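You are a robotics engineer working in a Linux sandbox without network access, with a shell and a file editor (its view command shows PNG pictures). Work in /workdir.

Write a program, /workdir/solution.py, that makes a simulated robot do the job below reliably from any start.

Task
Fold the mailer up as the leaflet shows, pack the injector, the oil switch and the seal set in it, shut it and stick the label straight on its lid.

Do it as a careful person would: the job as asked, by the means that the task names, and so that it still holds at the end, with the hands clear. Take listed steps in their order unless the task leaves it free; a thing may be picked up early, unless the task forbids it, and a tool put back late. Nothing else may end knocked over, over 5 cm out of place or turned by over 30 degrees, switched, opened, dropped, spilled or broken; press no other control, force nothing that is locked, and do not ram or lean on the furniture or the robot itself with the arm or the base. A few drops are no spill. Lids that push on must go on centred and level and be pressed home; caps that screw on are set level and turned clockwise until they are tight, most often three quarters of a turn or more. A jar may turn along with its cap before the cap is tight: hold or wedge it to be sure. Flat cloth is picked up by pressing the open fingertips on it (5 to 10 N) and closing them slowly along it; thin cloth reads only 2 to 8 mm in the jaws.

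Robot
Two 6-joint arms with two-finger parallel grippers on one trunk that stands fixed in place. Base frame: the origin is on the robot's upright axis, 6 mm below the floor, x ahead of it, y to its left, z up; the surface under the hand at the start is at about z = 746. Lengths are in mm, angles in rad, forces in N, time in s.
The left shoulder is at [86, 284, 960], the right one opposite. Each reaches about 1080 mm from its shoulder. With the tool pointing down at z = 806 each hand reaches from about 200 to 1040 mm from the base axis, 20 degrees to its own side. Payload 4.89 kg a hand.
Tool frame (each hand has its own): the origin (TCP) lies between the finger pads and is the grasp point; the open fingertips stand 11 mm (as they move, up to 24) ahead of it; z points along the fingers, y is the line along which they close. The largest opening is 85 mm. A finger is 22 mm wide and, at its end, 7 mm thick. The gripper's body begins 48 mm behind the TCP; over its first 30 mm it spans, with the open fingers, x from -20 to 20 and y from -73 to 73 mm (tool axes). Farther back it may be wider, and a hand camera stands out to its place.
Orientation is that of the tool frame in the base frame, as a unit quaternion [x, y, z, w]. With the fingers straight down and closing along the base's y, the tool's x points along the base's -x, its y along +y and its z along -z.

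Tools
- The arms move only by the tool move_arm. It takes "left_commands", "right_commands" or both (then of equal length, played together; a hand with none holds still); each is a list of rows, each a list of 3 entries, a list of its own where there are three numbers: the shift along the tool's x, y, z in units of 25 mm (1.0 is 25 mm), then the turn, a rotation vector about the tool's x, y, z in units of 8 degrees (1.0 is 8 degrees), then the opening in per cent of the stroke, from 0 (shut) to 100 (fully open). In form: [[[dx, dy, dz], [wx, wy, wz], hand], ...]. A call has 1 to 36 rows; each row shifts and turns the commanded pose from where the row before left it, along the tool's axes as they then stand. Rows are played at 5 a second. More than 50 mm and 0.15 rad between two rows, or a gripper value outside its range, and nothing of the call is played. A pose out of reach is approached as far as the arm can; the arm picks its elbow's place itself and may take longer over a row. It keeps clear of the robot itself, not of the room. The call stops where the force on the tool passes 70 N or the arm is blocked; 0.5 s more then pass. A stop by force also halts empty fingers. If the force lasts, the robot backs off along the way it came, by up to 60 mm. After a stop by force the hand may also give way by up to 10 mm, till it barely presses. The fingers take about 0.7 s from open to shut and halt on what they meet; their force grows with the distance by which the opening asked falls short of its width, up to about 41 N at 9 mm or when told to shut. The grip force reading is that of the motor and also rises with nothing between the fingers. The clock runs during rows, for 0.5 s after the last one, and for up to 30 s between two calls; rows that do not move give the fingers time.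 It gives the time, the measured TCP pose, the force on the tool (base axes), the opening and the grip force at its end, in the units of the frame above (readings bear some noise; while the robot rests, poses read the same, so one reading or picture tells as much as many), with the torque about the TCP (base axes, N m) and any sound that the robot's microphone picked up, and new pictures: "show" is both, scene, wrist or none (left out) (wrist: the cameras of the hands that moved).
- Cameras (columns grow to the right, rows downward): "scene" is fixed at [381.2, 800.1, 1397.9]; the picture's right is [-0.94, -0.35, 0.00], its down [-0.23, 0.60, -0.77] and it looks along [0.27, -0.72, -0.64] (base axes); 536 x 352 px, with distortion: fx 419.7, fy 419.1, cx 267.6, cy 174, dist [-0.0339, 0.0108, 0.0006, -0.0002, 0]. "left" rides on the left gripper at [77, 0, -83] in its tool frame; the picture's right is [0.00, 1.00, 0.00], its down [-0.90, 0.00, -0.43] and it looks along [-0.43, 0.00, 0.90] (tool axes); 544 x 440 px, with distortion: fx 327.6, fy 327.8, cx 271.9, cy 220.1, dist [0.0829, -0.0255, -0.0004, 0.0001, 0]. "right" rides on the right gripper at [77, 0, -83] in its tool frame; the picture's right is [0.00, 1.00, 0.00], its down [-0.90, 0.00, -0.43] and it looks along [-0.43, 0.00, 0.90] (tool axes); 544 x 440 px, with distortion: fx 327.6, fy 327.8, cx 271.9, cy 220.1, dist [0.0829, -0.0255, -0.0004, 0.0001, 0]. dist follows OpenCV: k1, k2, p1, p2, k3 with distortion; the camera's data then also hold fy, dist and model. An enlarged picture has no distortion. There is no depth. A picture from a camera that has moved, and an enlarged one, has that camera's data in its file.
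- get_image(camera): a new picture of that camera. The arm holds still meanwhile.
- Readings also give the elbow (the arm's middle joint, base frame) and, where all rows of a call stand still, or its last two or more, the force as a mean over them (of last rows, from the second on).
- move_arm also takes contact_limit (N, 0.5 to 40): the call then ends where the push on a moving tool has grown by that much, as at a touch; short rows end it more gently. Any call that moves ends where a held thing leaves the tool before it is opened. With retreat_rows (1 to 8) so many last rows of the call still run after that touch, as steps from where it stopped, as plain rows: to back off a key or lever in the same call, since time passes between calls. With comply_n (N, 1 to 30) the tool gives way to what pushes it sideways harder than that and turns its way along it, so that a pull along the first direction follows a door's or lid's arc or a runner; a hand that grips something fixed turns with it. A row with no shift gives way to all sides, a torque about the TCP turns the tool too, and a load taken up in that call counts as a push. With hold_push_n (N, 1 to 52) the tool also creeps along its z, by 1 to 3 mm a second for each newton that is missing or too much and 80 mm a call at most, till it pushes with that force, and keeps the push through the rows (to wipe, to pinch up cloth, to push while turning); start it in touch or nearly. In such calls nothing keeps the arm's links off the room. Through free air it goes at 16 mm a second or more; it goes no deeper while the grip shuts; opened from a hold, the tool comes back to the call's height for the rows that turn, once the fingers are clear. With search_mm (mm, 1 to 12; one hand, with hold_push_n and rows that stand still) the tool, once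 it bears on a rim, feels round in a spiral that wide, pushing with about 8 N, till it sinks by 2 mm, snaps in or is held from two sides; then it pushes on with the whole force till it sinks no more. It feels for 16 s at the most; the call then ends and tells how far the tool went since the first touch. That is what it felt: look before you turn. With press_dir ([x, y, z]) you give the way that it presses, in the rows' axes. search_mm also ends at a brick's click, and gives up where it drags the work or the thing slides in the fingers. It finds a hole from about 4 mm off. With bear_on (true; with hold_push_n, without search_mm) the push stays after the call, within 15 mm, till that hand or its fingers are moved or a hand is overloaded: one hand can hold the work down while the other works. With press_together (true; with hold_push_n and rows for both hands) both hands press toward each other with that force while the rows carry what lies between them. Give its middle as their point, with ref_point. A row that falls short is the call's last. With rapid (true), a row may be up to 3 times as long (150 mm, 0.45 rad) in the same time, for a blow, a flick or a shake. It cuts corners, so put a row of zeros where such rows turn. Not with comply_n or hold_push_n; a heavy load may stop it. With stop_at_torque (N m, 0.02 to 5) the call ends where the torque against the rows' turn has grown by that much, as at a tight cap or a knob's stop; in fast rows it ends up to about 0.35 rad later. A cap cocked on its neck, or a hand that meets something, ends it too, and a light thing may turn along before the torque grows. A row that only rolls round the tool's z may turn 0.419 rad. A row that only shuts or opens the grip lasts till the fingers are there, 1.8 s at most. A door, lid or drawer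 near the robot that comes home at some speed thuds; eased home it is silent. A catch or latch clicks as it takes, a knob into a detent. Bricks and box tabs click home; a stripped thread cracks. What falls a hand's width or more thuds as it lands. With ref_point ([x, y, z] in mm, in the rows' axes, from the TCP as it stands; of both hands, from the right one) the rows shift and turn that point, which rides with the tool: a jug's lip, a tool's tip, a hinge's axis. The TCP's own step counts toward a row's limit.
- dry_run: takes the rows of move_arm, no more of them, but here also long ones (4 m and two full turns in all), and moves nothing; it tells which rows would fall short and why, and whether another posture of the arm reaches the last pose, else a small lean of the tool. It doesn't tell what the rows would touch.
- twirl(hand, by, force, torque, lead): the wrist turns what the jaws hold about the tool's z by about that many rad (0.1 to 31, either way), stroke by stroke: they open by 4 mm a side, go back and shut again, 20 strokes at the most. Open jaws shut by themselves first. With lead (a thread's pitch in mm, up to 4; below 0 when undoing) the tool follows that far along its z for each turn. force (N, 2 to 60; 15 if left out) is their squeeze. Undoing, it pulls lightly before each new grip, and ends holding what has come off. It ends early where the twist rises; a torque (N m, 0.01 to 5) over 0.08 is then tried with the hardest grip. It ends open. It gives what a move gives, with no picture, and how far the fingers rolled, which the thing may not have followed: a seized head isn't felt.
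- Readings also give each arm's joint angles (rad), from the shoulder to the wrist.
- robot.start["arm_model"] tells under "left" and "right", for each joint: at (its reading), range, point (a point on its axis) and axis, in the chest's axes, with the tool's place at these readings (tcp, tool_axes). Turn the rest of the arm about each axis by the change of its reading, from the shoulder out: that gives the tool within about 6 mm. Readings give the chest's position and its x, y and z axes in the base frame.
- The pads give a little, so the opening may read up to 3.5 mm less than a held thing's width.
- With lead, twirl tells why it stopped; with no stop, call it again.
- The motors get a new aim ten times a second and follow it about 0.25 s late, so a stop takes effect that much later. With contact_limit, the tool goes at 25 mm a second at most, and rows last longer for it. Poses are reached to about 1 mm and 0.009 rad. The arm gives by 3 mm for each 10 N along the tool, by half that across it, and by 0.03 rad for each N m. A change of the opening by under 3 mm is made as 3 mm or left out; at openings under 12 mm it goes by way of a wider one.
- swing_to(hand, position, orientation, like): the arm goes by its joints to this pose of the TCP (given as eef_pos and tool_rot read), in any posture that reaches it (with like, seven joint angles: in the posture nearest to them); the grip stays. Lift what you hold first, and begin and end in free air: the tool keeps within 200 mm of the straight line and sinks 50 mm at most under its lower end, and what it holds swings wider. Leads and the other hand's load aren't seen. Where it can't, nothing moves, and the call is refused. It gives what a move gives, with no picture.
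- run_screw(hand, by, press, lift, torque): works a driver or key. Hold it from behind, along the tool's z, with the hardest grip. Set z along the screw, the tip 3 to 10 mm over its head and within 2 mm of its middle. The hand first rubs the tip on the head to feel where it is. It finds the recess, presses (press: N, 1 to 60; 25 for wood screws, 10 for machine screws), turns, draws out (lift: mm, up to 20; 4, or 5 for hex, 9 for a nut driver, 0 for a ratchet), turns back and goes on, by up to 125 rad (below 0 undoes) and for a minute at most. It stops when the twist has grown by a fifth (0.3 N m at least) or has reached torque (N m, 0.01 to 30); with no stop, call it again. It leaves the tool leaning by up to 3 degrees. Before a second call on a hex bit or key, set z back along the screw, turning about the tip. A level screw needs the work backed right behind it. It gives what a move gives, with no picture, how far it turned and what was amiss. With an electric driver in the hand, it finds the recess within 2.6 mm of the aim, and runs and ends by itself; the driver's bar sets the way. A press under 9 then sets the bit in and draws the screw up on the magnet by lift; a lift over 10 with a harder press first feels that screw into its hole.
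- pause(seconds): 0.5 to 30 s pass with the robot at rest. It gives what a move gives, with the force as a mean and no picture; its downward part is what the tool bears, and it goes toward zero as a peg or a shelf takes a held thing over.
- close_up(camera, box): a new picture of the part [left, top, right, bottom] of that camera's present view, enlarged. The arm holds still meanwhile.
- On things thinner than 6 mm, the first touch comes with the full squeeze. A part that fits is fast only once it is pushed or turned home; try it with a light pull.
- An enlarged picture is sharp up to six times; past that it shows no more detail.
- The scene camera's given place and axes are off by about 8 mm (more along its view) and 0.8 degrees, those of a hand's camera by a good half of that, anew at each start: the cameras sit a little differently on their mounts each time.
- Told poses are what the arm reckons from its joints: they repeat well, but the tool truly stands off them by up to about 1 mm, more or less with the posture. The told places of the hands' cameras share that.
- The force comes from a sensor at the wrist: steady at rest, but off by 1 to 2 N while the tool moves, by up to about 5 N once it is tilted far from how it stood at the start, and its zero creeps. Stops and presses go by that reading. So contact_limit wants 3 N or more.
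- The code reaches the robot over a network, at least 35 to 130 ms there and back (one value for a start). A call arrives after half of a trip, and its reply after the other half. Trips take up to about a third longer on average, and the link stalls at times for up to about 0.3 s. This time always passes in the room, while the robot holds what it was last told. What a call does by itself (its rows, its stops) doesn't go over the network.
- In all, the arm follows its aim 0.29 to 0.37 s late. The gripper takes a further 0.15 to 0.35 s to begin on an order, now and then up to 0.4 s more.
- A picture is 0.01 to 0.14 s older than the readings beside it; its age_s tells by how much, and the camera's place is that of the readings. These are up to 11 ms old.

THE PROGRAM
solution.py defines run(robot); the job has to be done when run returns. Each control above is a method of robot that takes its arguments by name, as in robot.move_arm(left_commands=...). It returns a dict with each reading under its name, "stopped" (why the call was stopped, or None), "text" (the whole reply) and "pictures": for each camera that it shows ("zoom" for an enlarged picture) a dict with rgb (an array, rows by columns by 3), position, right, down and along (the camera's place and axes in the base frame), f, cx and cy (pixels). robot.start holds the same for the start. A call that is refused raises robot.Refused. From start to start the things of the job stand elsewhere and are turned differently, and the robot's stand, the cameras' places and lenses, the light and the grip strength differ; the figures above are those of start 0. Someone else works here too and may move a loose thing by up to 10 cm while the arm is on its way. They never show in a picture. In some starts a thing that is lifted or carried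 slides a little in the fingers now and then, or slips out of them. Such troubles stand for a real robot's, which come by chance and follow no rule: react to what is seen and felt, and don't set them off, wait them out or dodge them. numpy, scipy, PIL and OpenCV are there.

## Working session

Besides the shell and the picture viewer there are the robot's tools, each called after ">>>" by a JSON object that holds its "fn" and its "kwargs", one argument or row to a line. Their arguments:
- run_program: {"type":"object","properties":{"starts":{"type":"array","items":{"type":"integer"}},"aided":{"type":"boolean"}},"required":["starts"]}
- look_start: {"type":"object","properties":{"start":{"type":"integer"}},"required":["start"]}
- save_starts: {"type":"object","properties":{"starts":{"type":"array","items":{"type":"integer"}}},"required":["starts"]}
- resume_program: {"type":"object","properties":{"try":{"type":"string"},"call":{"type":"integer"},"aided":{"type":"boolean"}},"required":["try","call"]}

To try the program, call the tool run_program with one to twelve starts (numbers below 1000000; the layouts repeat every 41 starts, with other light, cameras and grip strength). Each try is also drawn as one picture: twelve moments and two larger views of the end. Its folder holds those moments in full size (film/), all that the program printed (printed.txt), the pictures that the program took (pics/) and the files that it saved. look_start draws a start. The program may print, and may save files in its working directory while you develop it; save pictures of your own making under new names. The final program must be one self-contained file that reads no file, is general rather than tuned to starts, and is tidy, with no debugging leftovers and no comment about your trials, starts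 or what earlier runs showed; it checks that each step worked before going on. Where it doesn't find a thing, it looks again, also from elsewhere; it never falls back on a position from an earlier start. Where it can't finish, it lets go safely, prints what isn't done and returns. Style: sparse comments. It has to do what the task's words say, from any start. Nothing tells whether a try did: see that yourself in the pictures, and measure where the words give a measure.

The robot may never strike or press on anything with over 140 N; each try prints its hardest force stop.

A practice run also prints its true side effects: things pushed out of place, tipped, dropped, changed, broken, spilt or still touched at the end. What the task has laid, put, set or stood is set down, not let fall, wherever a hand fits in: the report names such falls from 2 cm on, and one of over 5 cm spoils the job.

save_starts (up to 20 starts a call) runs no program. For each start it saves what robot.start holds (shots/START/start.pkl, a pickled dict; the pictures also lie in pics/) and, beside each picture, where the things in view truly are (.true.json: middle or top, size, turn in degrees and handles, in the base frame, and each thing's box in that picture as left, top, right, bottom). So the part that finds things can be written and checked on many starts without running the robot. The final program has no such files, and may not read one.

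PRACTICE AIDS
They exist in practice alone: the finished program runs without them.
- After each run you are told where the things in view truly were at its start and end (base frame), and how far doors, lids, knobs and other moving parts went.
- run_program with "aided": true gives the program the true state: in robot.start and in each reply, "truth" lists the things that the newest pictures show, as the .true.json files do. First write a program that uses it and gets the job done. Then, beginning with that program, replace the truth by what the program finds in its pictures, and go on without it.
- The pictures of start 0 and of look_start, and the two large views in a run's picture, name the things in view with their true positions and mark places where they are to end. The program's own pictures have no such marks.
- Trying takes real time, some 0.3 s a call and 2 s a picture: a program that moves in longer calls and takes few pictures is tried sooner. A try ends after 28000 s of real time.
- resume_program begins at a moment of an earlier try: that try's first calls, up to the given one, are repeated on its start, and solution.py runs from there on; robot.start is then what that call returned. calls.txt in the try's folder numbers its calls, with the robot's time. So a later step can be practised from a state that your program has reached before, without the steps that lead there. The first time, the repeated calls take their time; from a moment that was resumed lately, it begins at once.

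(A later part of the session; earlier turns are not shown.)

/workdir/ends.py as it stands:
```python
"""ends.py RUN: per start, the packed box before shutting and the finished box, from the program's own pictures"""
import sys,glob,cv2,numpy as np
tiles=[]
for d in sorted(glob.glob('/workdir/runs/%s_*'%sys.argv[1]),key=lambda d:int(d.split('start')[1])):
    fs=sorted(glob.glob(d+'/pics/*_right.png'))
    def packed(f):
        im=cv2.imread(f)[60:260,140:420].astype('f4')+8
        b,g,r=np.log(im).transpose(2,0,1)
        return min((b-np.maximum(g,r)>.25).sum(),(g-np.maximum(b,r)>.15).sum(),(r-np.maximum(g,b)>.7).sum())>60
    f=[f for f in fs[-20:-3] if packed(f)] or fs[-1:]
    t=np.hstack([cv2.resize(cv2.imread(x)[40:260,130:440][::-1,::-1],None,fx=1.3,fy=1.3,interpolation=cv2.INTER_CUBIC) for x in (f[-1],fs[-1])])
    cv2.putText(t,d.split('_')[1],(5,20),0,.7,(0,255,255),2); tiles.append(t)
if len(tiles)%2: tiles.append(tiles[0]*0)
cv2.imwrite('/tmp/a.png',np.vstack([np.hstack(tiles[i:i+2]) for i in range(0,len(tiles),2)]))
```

```bash
cd /workdir && cmp solution.py final_077.py && echo same && python3 ends.py 077 && ls runs | tail -14 && cat runs/077_start410/printed.txt | tail -20
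```

```text
same
075_start31
076_start31
077_start410
077_start411
077_start412
077_start413
077_start414
077_start415
077_start416
077_start417
077_start419
077_start420
077_start421
077_start422
The mailer is folded, packed, shut and labelled.
```

View /tmp/a.png

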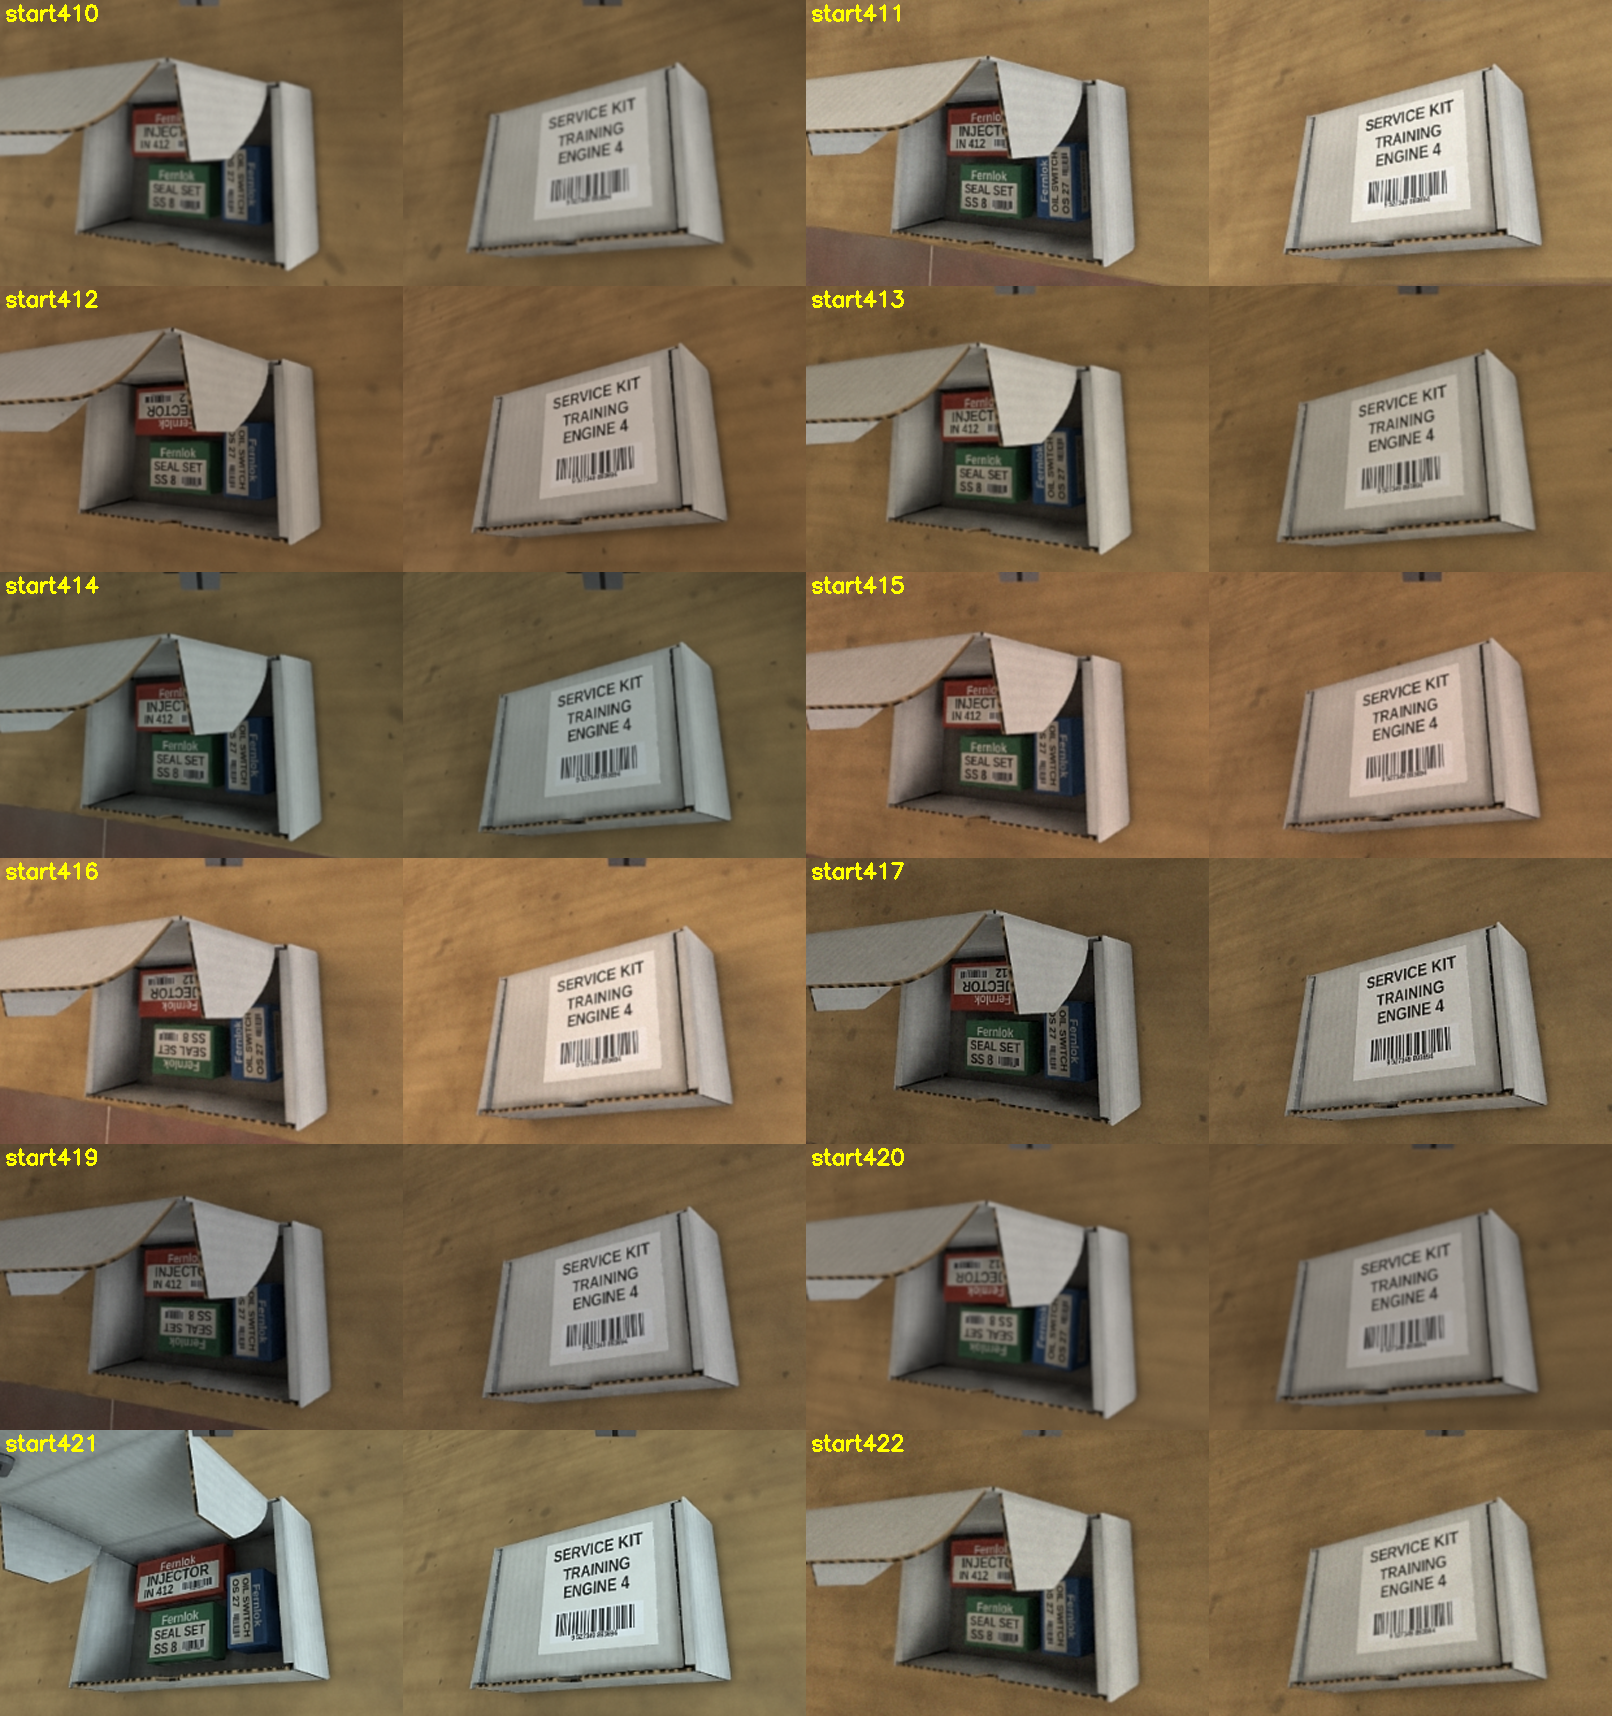

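```bash
cd /workdir && ls runs/077_start410; wc -l runs/077_start4*/calls.txt; grep -n -i -E "force|stop|block" runs/077_start410/calls.txt | head -30; head -5 runs/077_start410/calls.txt; wc -l solution.py
```

```text
calls.txt
film
film.png
pics
printed.txt
solution.py
  290 runs/077_start410/calls.txt
  316 runs/077_start411/calls.txt
  294 runs/077_start412/calls.txt
  303 runs/077_start413/calls.txt
  312 runs/077_start414/calls.txt
  304 runs/077_start415/calls.txt
  321 runs/077_start416/calls.txt
  301 runs/077_start417/calls.txt
  285 runs/077_start419/calls.txt
  294 runs/077_start420/calls.txt
  317 runs/077_start421/calls.txt
  289 runs/077_start422/calls.txt
 3626 total
1 2.7 s move_arm
2 2.9 s get_image
3 3.0 s get_image
4 5.2 s move_arm
5 5.4 s get_image
1584 solution.py
```

>>> {"fn": "run_program", "kwargs": {
  "starts": [423,424,425,426,427,428,429,430,431,432,433,434]
}}

```text
start 423: the program ran to its end; ended at 686 s after 297 calls; force stops 0; side effects: none; picture: runs/078_start423/film.png
truly, at the start (base frame, mm): mailer middle [750.0, -110.0, 732.0], turned -11.0 degrees; injector middle [703.0, 256.0, 741.0], turned 150.0 degrees; mailer inside top [751.0, -106.0, 733.0], turned -11.0 degrees; oil switch middle [569.0, 405.0, 746.0], turned 91.0 degrees; seal set middle [588.0, 265.0, 741.0], turned -3.0 degrees; label middle [600.0, -390.0, 805.0], turned -72.0 degrees; mailer left front ear middle [607.0, -173.0, 732.0], turned to -0.0 degrees (shut 90.0, open 0.0); mailer left inner wall middle [553.0, -70.0, 732.0], turned to 0.0 degrees (shut 90.0, open 0.0); mailer left wall top middle [585.0, -76.0, 732.0], turned to 0.0 degrees (shut 90.0, open 0.0); mailer left outer wall middle [619.0, -83.0, 732.0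], turned to 0.0 degrees (shut 90.0, open 0.0); mailer tuck flap middle [804.0, 154.0, 732.0], turned to -0.0 degrees (shut 90.0, open 0.0); mailer left back ear middle [643.0, 4.0, 732.0], turned to 0.0 degrees (shut 90.0, open 0.0); mailer left lid wing middle [674.0, 93.0, 732.0], turned to 0.0 degrees (shut 90.0, open 0.0); label feeder middle [635.0, -379.0, 768.0], turned -72.0 degrees; mailer front wall middle [732.0, -200.0, 732.0], turned to 0.0 degrees (shut 90.0, open 0.0); mailer lid middle [786.0, 69.0, 732.0], turned to -0.0 degrees (shut 90.0, open 0.0)
truly, at the end (base frame, mm): label middle [628.0, -50.0, 792.0], turned -90.0 degrees; mailer right wall top middle [627.0, -131.0, 793.0], turned to 88.4 degrees (shut 90.0, open 0.0); mailer left wall top middle [625.0, 70.0, 792.0], turned to 93.4 degrees (shut 90.0, open 0.0); mailer right lid wing middle [627.0, -122.0, 768.0], turned to 91.7 degrees (shut 90.0, open 0.0); mailer right outer wall middle [627.0, -134.0, 762.0], turned to 89.5 degrees (shut 90.0, open 0.0); mailer left lid wing middle [626.0, 60.0, 768.0], turned to 93.0 degrees (shut 90.0, open 0.0); mailer right inner wall middle [627.0, -127.0, 763.0], turned to 90.9 degrees (shut 90.0, open 0.0); mailer left outer wall middle [625.0, 73.0, 762.0], turned to 89.6 degrees (shut 90.0, open 0.0); mailer left inner wall middle [625.0, 66.0, 762.0], turned to 85.9 degrees (shut 90.0, open 0.0); mailer lid middle [627.0, -31.0, 790.0], turned to 91.5 degrees (shut 90.0, open 0.0); label feeder middle [635.0, -379.0, 768.0], turned -72.0 degrees; mailer front wall middle [564.0, -31.0, 762.0], turned to 89.4 degrees (shut 90.0, open 0.0); mailer tuck flap middle [567.0, -31.0, 761.0], turned to 88.1 degrees (shut 90.0, open 0.0); mailer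 back wall middle [687.0, -30.0, 762.0], turned to 90.7 degrees (shut 90.0, open 0.0)
truly, parts that move: mailer left front ear turns from 90 (shut) to 0 (open) degrees: -0 at the start, -23.9 to 156.6 on the way, 89.5 at the end; mailer left inner wall turns from 90 (shut) to 0 (open) degrees: 0 at the start, 0 to 109.6 on the way, 85.9 at the end; mailer left wall top turns from 90 (shut) to 0 (open) degrees: 0 at the start, 0 to 98.3 on the way, 93.4 at the end; mailer left outer wall turns from 90 (shut) to 0 (open) degrees: 0 at the start, 0 to 90.4 on the way, 89.6 at the end; mailer tuck flap turns from 90 (shut) to 0 (open) degrees: -0 at the start, -0 to 118.7 on the way, 88.1 at the end; mailer left back ear turns from 90 (shut) to 0 (open) degrees: 0 at the start, -21.8 to 150.8 on the way, 89.6 at the end; mailer left lid wing turns from 90 (shut) to 0 (open) degrees: 0 at the start, 0 to 157.7 on the way, 93 at the end; mailer front wall turns from 90 (shut) to 0 (open) degrees: 0 at the start, -0.3 to 144.9 on the way, 89.4 at the end
The mailer is folded, packed, shut and labelled.

start 424: the program ran to its end; ended at 726 s after 302 calls; force stops 0; side effects: none; picture: runs/078_start424/film.png
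truly, at the start (base frame, mm): mailer middle [623.0, -85.0, 751.0], turned 153.0 degrees; injector middle [595.0, 341.0, 761.0], turned -47.0 degrees; mailer inside top [622.0, -88.0, 753.0], turned 153.0 degrees; oil switch middle [536.0, 234.0, 766.0], turned -17.0 degrees; seal set middle [471.0, 137.0, 761.0], turned 87.0 degrees; label middle [731.0, -408.0, 825.0], turned -99.0 degrees; mailer back wall middle [582.0, -167.0, 751.0], turned to -0.0 degrees (shut 90.0, open 0.0); mailer lid middle [541.0, -247.0, 751.0], turned to 0.0 degrees (shut 90.0, open 0.0); mailer left lid wing middle [643.0, -300.0, 751.0], turned to 0.0 degrees (shut 90.0, open 0.0); mailer left back ear middle [696.0, -223.0, 751.0], turned to 0.0 degrees (shut 90.0, open 0.0); mailer tuck flap middle [502.0, -325.0, 751.0], turned to -0.0 degrees (shut 90.0, open 0.0); mailer right lid wing middle [438.0, -197.0, 751.0], turned to 0.0 degrees (shut 90.0, open 0.0); mailer right back ear middle [469.0, -108.0, 751.0], turned to 0.0 degrees (shut 90.0, open 0.0); mailer left outer wall middle [743.0, -145.0, 751.0], turned to 0.0 degrees (shut 90.0, open 0.0); mailer left wall top middle [773.0, -161.0, 751.0], turned to 0.0 degrees (shut 90.0, open 0.0); mailer right outer wall middle [504.0, -24.0, 751.0], turned to 0.0 degrees (shut 90.0, open 0.0)
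truly, at the end (base frame, mm): label middle [629.0, -45.0, 812.0], turned -89.0 degrees; mailer right wall top middle [628.0, -125.0, 813.0], turned to 89.1 degrees (shut 90.0, open 0.0); mailer left wall top middle [622.0, 76.0, 812.0], turned to 93.9 degrees (shut 90.0, open 0.0); mailer right lid wing middle [628.0, -116.0, 788.0], turned to 91.6 degrees (shut 90.0, open 0.0); mailer left lid wing middle [623.0, 66.0, 788.0], turned to 93.3 degrees (shut 90.0, open 0.0); mailer right outer wall middle [628.0, -128.0, 782.0], turned to 89.5 degrees (shut 90.0, open 0.0); mailer left outer wall middle [622.0, 79.0, 782.0], turned to 89.6 degrees (shut 90.0, open 0.0); mailer right inner wall middle [628.0, -121.0, 783.0], turned to 90.2 degrees (shut 90.0, open 0.0); mailer left inner wall middle [622.0, 72.0, 782.0], turned to 85.4 degrees (shut 90.0, open 0.0); mailer lid middle [626.0, -24.0, 810.0], turned to 91.5 degrees (shut 90.0, open 0.0); mailer front wall middle [563.0, -26.0, 782.0], turned to 89.5 degrees (shut 90.0, open 0.0); mailer tuck flap middle [566.0, -26.0, 781.0], turned to 88.1 degrees (shut 90.0, open 0.0); mailer back wall middle [686.0, -23.0, 782.0], turned to 90.7 degrees (shut 90.0, open 0.0); label feeder middle [768.0, -414.0, 787.0], turned -99.0 degrees
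truly, parts that move: mailer back wall turns from 90 (shut) to 0 (open) degrees: -0 at the start, -1 to 147.1 on the way, 90.7 at the end; mailer lid turns from 90 (shut) to 0 (open) degrees: 0 at the start, -2.4 to 91.5 on the way, 91.5 at the end; mailer left lid wing turns from 90 (shut) to 0 (open) degrees: 0 at the start, -0.7 to 158.1 on the way, 93.3 at the end; mailer left back ear turns from 90 (shut) to 0 (open) degrees: 0 at the start, -26.3 to 155.4 on the way, 89.6 at the end; mailer tuck flap turns from 90 (shut) to 0 (open) degrees: -0 at the start, -0 to 118.1 on the way, 88.1 at the end; mailer right lid wing turns from 90 (shut) to 0 (open) degrees: 0 at the start, 0 to 155.7 on the way, 91.6 at the end; mailer right back ear turns from 90 (shut) to 0 (open) degrees: 0 at the start, -26.3 to 151.9 on the way, 89.5 at the end; mailer left outer wall turns from 90 (shut) to 0 (open) degrees: 0 at the start, 0 to 90.4 on the way, 89.6 at the end
The mailer is folded, packed, shut and labelled.

start 425: the program ran to its end; ended at 685 s after 294 calls; force stops 0; side effects: none; picture: runs/078_start425/film.png
truly, at the start (base frame, mm): mailer middle [732.0, 9.0, 747.0], turned 35.0 degrees; injector middle [774.0, 354.0, 757.0], turned 23.0 degrees; mailer inside top [730.0, 13.0, 749.0], turned 35.0 degrees; oil switch middle [831.0, 235.0, 762.0], turned 48.0 degrees; seal set middle [677.0, 441.0, 757.0], turned 53.0 degrees; label middle [692.0, -314.0, 821.0], turned -115.0 degrees; mailer left wall top middle [594.0, -86.0, 747.0], turned to 0.0 degrees (shut 90.0, open 0.0); mailer left inner wall middle [566.0, -105.0, 747.0], turned to 0.0 degrees (shut 90.0, open 0.0); mailer left outer wall middle [622.0, -67.0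, 747.0], turned to 0.0 degrees (shut 90.0, open 0.0); mailer left front ear middle [679.0, -138.0, 747.0], turned to -0.0 degrees (shut 90.0, open 0.0); mailer left back ear middle [575.0, 11.0, 747.0], turned to 0.0 degrees (shut 90.0, open 0.0); mailer tuck flap middle [579.0, 231.0, 747.0], turned to -0.0 degrees (shut 90.0, open 0.0); mailer front wall middle [784.0, -66.0, 747.0], turned to 0.0 degrees (shut 90.0, open 0.0); mailer lid middle [628.0, 159.0, 747.0], turned to -0.0 degrees (shut 90.0, open 0.0); label feeder middle [725.0, -329.0, 783.0], turned -115.0 degrees; mailer right lid wing middle [722.0, 226.0, 747.0], turned to 0.0 degrees (shut 90.0, open 0.0)
truly, at the end (base frame, mm): label middle [630.0, -39.0, 808.0], turned -82.0 degrees; mailer right wall top middle [638.0, -117.0, 808.0], turned to 85.4 degrees (shut 90.0, open 0.0); mailer left wall top middle [612.0, 81.0, 808.0], turned to 93.9 degrees (shut 90.0, open 0.0); mailer right lid wing middle [638.0, -109.0, 783.0], turned to 91.7 degrees (shut 90.0, open 0.0); mailer left lid wing middle [614.0, 72.0, 783.0], turned to 92.5 degrees (shut 90.0, open 0.0); mailer right outer wall middle [639.0, -121.0, 778.0], turned to 89.6 degrees (shut 90.0, open 0.0); mailer left outer wall middle [612.0, 85.0, 778.0], turned to 89.6 degrees (shut 90.0, open 0.0); mailer right inner wall middle [638.0, -114.0, 779.0], turned to 93.9 degrees (shut 90.0, open 0.0); mailer left inner wall middle [613.0, 77.0, 778.0], turned to 85.4 degrees (shut 90.0, open 0.0); mailer lid middle [626.0, -18.0, 806.0], turned to 91.5 degrees (shut 90.0, open 0.0); label feeder middle [725.0, -329.0, 783.0], turned -115.0 degrees; mailer front wall middle [564.0, -26.0, 777.0], turned to 89.5 degrees (shut 90.0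, open 0.0); mailer tuck flap middle [567.0, -26.0, 776.0], turned to 88.1 degrees (shut 90.0, open 0.0); mailer back wall middle [686.0, -10.0, 778.0], turned to 90.7 degrees (shut 90.0, open 0.0)
truly, parts that move: mailer left wall top turns from 90 (shut) to 0 (open) degrees: 0 at the start, 0 to 98.4 on the way, 93.9 at the end; mailer left inner wall turns from 90 (shut) to 0 (open) degrees: 0 at the start, 0 to 100.2 on the way, 85.4 at the end; mailer left outer wall turns from 90 (shut) to 0 (open) degrees: 0 at the start, 0 to 90.4 on the way, 89.6 at the end; mailer left front ear turns from 90 (shut) to 0 (open) degrees: -0 at the start, -19.6 to 156 on the way, 89.5 at the end; mailer left back ear turns from 90 (shut) to 0 (open) degrees: 0 at the start, -17.6 to 152.5 on the way, 89.6 at the end; mailer tuck flap turns from 90 (shut) to 0 (open) degrees: -0 at the start, -0 to 117.8 on the way, 88.1 at the end; mailer front wall turns from 90 (shut) to 0 (open) degrees: 0 at the start, -0.2 to 143.4 on the way, 89.5 at the end; mailer lid turns from 90 (shut) to 0 (open) degrees: -0 at the start, -2.6 to 91.5 on the way, 91.5 at the end
The mailer is folded, packed, shut and labelled.

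start 426: the program ran to its end; ended at 711 s after 324 calls; force stops 0; side effects: none; picture: runs/078_start426/film.png
truly, at the start (base frame, mm): mailer middle [742.0, 115.0, 740.0], turned 124.0 degrees; injector middle [841.0, 352.0, 750.0], turned 13.0 degrees; mailer inside top [739.0, 113.0, 742.0], turned 124.0 degrees; oil switch middle [677.0, 372.0, 755.0], turned 125.0 degrees; seal set middle [560.0, 373.0, 750.0], turned -92.0 degrees; label middle [541.0, -235.0, 814.0], turned -119.0 degrees; mailer right inner wall middle [631.0, 282.0, 740.0], turned to 0.0 degrees (shut 90.0, open 0.0); label feeder middle [574.0, -253.0, 776.0], turned -119.0 degrees; mailer right wall top middle [649.0, 255.0, 740.0], turned to 0.0 degrees (shut 90.0, open 0.0); mailer left lid wing middle [653.0, -82.0, 740.0], turned to 0.0 degrees (shut 90.0, open 0.0); mailer right outer wall middle [668.0, 226.0, 740.0], turned to 0.0 degrees (shut 90.0, open 0.0); mailer right back ear middle [596.0, 171.0, 740.0], turned to 0.0 degrees (shut 90.0, open 0.0); mailer tuck flap middle [518.0, -34.0, 740.0], turned to -0.0 degrees (shut 90.0, open 0.0); mailer lid middle [590.0, 14.0, 740.0], turned to -0.0 degrees (shut 90.0, open 0.0); mailer left back ear middle [737.0, -41.0, 740.0], turned to 0.0 degrees (shut 90.0, open 0.0); mailer right front ear middle [747.0, 271.0, 740.0], turned to -0.0 degrees (shut 90.0, open 0.0)
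truly, at the end (base frame, mm): label middle [632.0, 43.0, 801.0], turned -92.0 degrees; mailer right wall top middle [626.0, -37.0, 801.0], turned to 86.0 degrees (shut 90.0, open 0.0); mailer left wall top middle [635.0, 163.0, 801.0], turned to 94.0 degrees (shut 90.0, open 0.0); mailer right lid wing middle [627.0, -28.0, 776.0], turned to 91.0 degrees (shut 90.0, open 0.0); mailer left lid wing middle [635.0, 154.0, 776.0], turned to 92.9 degrees (shut 90.0, open 0.0); mailer left outer wall middle [635.0, 167.0, 771.0], turned to 89.6 degrees (shut 90.0, open 0.0); mailer right outer wall middle [626.0, -40.0, 771.0], turned to 89.6 degrees (shut 90.0, open 0.0); mailer right inner wall middle [626.0, -33.0, 772.0], turned to 93.3 degrees (shut 90.0, open 0.0); mailer left inner wall middle [635.0, 160.0, 771.0], turned to 85.3 degrees (shut 90.0, open 0.0); label feeder middle [574.0, -253.0, 776.0], turned -119.0 degrees; mailer lid middle [632.0, 63.0, 799.0], turned to 91.5 degrees (shut 90.0, open 0.0); mailer front wall middle [569.0, 66.0, 770.0], turned to 89.4 degrees (shut 90.0, open 0.0); mailer tuck flap middle [572.0, 66.0, 769.0], turned to 88.1 degrees (shut 90.0, open 0.0); mailer back wall middle [692.0, 61.0, 771.0], turned to 90.7 degrees (shut 90.0, open 0.0)
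truly, parts that move: mailer right inner wall turns from 90 (shut) to 0 (open) degrees: 0 at the start, 0 to 121.3 on the way, 93.3 at the end; mailer right wall top turns from 90 (shut) to 0 (open) degrees: 0 at the start, -0.5 to 92.8 on the way, 86 at the end; mailer left lid wing turns from 90 (shut) to 0 (open) degrees: 0 at the start, -0.7 to 157.9 on the way, 92.9 at the end; mailer right outer wall turns from 90 (shut) to 0 (open) degrees: 0 at the start, -0.3 to 91.1 on the way, 89.6 at the end; mailer right back ear turns from 90 (shut) to 0 (open) degrees: 0 at the start, -19.8 to 149.1 on the way, 89.5 at the end; mailer tuck flap turns from 90 (shut) to 0 (open) degrees: -0 at the start, -0 to 117.2 on the way, 88.1 at the end; mailer lid turns from 90 (shut) to 0 (open) degrees: -0 at the start, -2.9 to 91.5 on the way, 91.5 at the end; mailer left back ear turns from 90 (shut) to 0 (open) degrees: 0 at the start, -19.8 to 155.7 on the way, 89.6 at the end
The mailer is folded, packed, shut and labelled.

start 427: the program ran to its end; ended at 663 s after 294 calls; force stops 0; side effects: none; picture: runs/078_start427/film.png
truly, at the start (base frame, mm): mailer middle [645.0, 2.0, 750.0], turned -73.0 degrees; injector middle [823.0, 264.0, 760.0], turned -26.0 degrees; mailer inside top [649.0, 3.0, 752.0], turned -73.0 degrees; oil switch middle [715.0, 462.0, 765.0], turned 126.0 degrees; seal set middle [946.0, 211.0, 760.0], turned -170.0 degrees; label middle [701.0, -345.0, 824.0], turned -72.0 degrees; mailer right front ear middle [597.0, -147.0, 750.0], turned to -0.0 degrees (shut 90.0, open 0.0); mailer front wall middle [558.0, -26.0, 750.0], turned to 0.0 degrees (shut 90.0, open 0.0); mailer right outer wall middle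 [685.0, -126.0, 750.0], turned to 0.0 degrees (shut 90.0, open 0.0); mailer right wall top middle [695.0, -158.0, 750.0], turned to 0.0 degrees (shut 90.0, open 0.0); mailer right inner wall middle [705.0, -190.0, 750.0], turned to 0.0 degrees (shut 90.0, open 0.0); label feeder middle [736.0, -333.0, 786.0], turned -72.0 degrees; mailer right back ear middle [770.0, -93.0, 750.0], turned to 0.0 degrees (shut 90.0, open 0.0); mailer left front ear middle [521.0, 96.0, 750.0], turned to -0.0 degrees (shut 90.0, open 0.0); mailer left inner wall middle [585.0, 194.0, 750.0], turned to 0.0 degrees (shut 90.0, open 0.0); mailer back wall middle [733.0, 29.0, 750.0], turned to -0.0 degrees (shut 90.0, open 0.0)
truly, at the end (base frame, mm): label middle [624.0, -44.0, 811.0], turned -94.0 degrees; mailer left wall top middle [628.0, 77.0, 811.0], turned to 92.8 degrees (shut 90.0, open 0.0); mailer right wall top middle [614.0, -123.0, 811.0], turned to 87.1 degrees (shut 90.0, open 0.0); mailer left lid wing middle [628.0, 67.0, 786.0], turned to 93.1 degrees (shut 90.0, open 0.0); mailer right lid wing middle [615.0, -115.0, 786.0], turned to 91.6 degrees (shut 90.0, open 0.0); mailer left outer wall middle [629.0, 80.0, 781.0], turned to 89.6 degrees (shut 90.0, open 0.0); mailer right outer wall middle [614.0, -127.0, 781.0], turned to 89.6 degrees (shut 90.0, open 0.0); mailer right inner wall middle [614.0, -119.0, 782.0], turned to 92.3 degrees (shut 90.0, open 0.0); mailer left inner wall middle [628.0, 73.0, 781.0], turned to 86.5 degrees (shut 90.0, open 0.0); mailer lid middle [622.0, -23.0, 809.0], turned to 91.5 degrees (shut 90.0, open 0.0); mailer front wall middle [560.0, -19.0, 780.0], turned to 89.5 degrees (shut 90.0, open 0.0); mailer tuck flap middle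 [563.0, -19.0, 779.0], turned to 88.1 degrees (shut 90.0, open 0.0); label feeder middle [736.0, -333.0, 786.0], turned -72.0 degrees; mailer back wall middle [682.0, -28.0, 781.0], turned to 90.7 degrees (shut 90.0, open 0.0)
truly, parts that move: mailer right front ear turns from 90 (shut) to 0 (open) degrees: -0 at the start, -22.1 to 153.4 on the way, 89.5 at the end; mailer front wall turns from 90 (shut) to 0 (open) degrees: 0 at the start, -0.2 to 144.3 on the way, 89.5 at the end; mailer right outer wall turns from 90 (shut) to 0 (open) degrees: 0 at the start, 0 to 90.4 on the way, 89.6 at the end; mailer right wall top turns from 90 (shut) to 0 (open) degrees: 0 at the start, -0.5 to 93.2 on the way, 87.1 at the end; mailer right inner wall turns from 90 (shut) to 0 (open) degrees: 0 at the start, 0 to 121.2 on the way, 92.3 at the end; mailer right back ear turns from 90 (shut) to 0 (open) degrees: 0 at the start, -21.2 to 151.2 on the way, 89.5 at the end; mailer left front ear turns from 90 (shut) to 0 (open) degrees: -0 at the start, -22.1 to 155.5 on the way, 89.5 at the end; mailer left inner wall turns from 90 (shut) to 0 (open) degrees: 0 at the start, 0 to 110.2 on the way, 86.5 at the end
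The mailer is folded, packed, shut and labelled.

start 428: the program ran to its end; ended at 722 s after 313 calls; force stops 0; side effects: none; picture: runs/078_start428/film.png
truly, at the start (base frame, mm): mailer middle [848.0, -88.0, 742.0], turned 93.0 degrees; injector middle [763.0, 232.0, 751.0], turned -153.0 degrees; mailer inside top [844.0, -88.0, 743.0], turned 93.0 degrees; oil switch middle [640.0, 178.0, 756.0], turned -64.0 degrees; seal set middle [710.0, 345.0, 751.0], turned 47.0 degrees; label middle [932.0, -394.0, 815.0], turned -81.0 degrees; mailer left lid wing middle [671.0, -213.0, 742.0], turned to 0.0 degrees (shut 90.0, open 0.0); mailer left back ear middle [765.0, -220.0, 742.0], turned to 0.0 degrees (shut 90.0, open 0.0); mailer tuck flap middle [579.0, -104.0, 742.0], turned to -0.0 degrees (shut 90.0, open 0.0); mailer lid middle [666.0, -99.0, 742.0], turned to -0.0 degrees (shut 90.0, open 0.0); mailer back wall middle [756.0, -93.0, 742.0], turned to -0.0 degrees (shut 90.0, open 0.0); mailer left wall top middle [858.0, -255.0, 742.0], turned to 0.0 degrees (shut 90.0, open 0.0); mailer left outer wall middle [856.0, -222.0, 742.0], turned to 0.0 degrees (shut 90.0, open 0.0); mailer left inner wall middle [860.0, -289.0, 742.0], turned to 0.0 degrees (shut 90.0, open 0.0); mailer right lid wing middle [658.0, 16.0, 742.0], turned to 0.0 degrees (shut 90.0, open 0.0); mailer right back ear middle [750.0, 34.0, 742.0], turned to 0.0 degrees (shut 90.0, open 0.0)
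truly, at the end (base frame, mm): label middle [663.0, -51.0, 802.0], turned -91.0 degrees; mailer right wall top middle [660.0, -131.0, 803.0], turned to 86.1 degrees (shut 90.0, open 0.0); mailer left wall top middle [662.0, 69.0, 802.0], turned to 93.3 degrees (shut 90.0, open 0.0); mailer right lid wing middle [660.0, -122.0, 778.0], turned to 91.9 degrees (shut 90.0, open 0.0); mailer right outer wall middle [660.0, -135.0, 772.0], turned to 89.6 degrees (shut 90.0, open 0.0); mailer left lid wing middle [662.0, 60.0, 778.0], turned to 93.1 degrees (shut 90.0, open 0.0); mailer right inner wall middle [660.0, -127.0, 773.0], turned to 93.2 degrees (shut 90.0, open 0.0); mailer left outer wall middle [662.0, 73.0, 772.0], turned to 89.6 degrees (shut 90.0, open 0.0); mailer left inner wall middle [662.0, 65.0, 772.0], turned to 86.0 degrees (shut 90.0, open 0.0); mailer lid middle [662.0, -31.0, 800.0], turned to 91.5 degrees (shut 90.0, open 0.0); mailer front wall middle [599.0, -30.0, 772.0], turned to 89.5 degrees (shut 90.0, open 0.0); mailer tuck flap middle [602.0, -30.0, 771.0], turned to 88.1 degrees (shut 90.0, open 0.0); mailer back wall middle [722.0, -32.0, 772.0], turned to 90.7 degrees (shut 90.0, open 0.0); label feeder middle [969.0, -389.0, 778.0], turned -81.0 degrees
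truly, parts that move: mailer left lid wing turns from 90 (shut) to 0 (open) degrees: 0 at the start, -0.6 to 158.1 on the way, 93.1 at the end; mailer left back ear turns from 90 (shut) to 0 (open) degrees: 0 at the start, -26.3 to 156.4 on the way, 89.6 at the end; mailer tuck flap turns from 90 (shut) to 0 (open) degrees: -0 at the start, -0 to 117.6 on the way, 88.1 at the end; mailer lid turns from 90 (shut) to 0 (open) degrees: -0 at the start, -3.1 to 91.5 on the way, 91.5 at the end; mailer back wall turns from 90 (shut) to 0 (open) degrees: -0 at the start, -0.7 to 147.2 on the way, 90.7 at the end; mailer left wall top turns from 90 (shut) to 0 (open) degrees: 0 at the start, 0 to 98.1 on the way, 93.3 at the end; mailer left outer wall turns from 90 (shut) to 0 (open) degrees: 0 at the start, 0 to 90.4 on the way, 89.6 at the end; mailer left inner wall turns from 90 (shut) to 0 (open) degrees: 0 at the start, 0 to 110.4 on the way, 86 at the end
The mailer is folded, packed, shut and labelled.

start 429: the program ran to its end; ended at 626 s after 278 calls; force stops 0; side effects: none; picture: runs/078_start429/film.png
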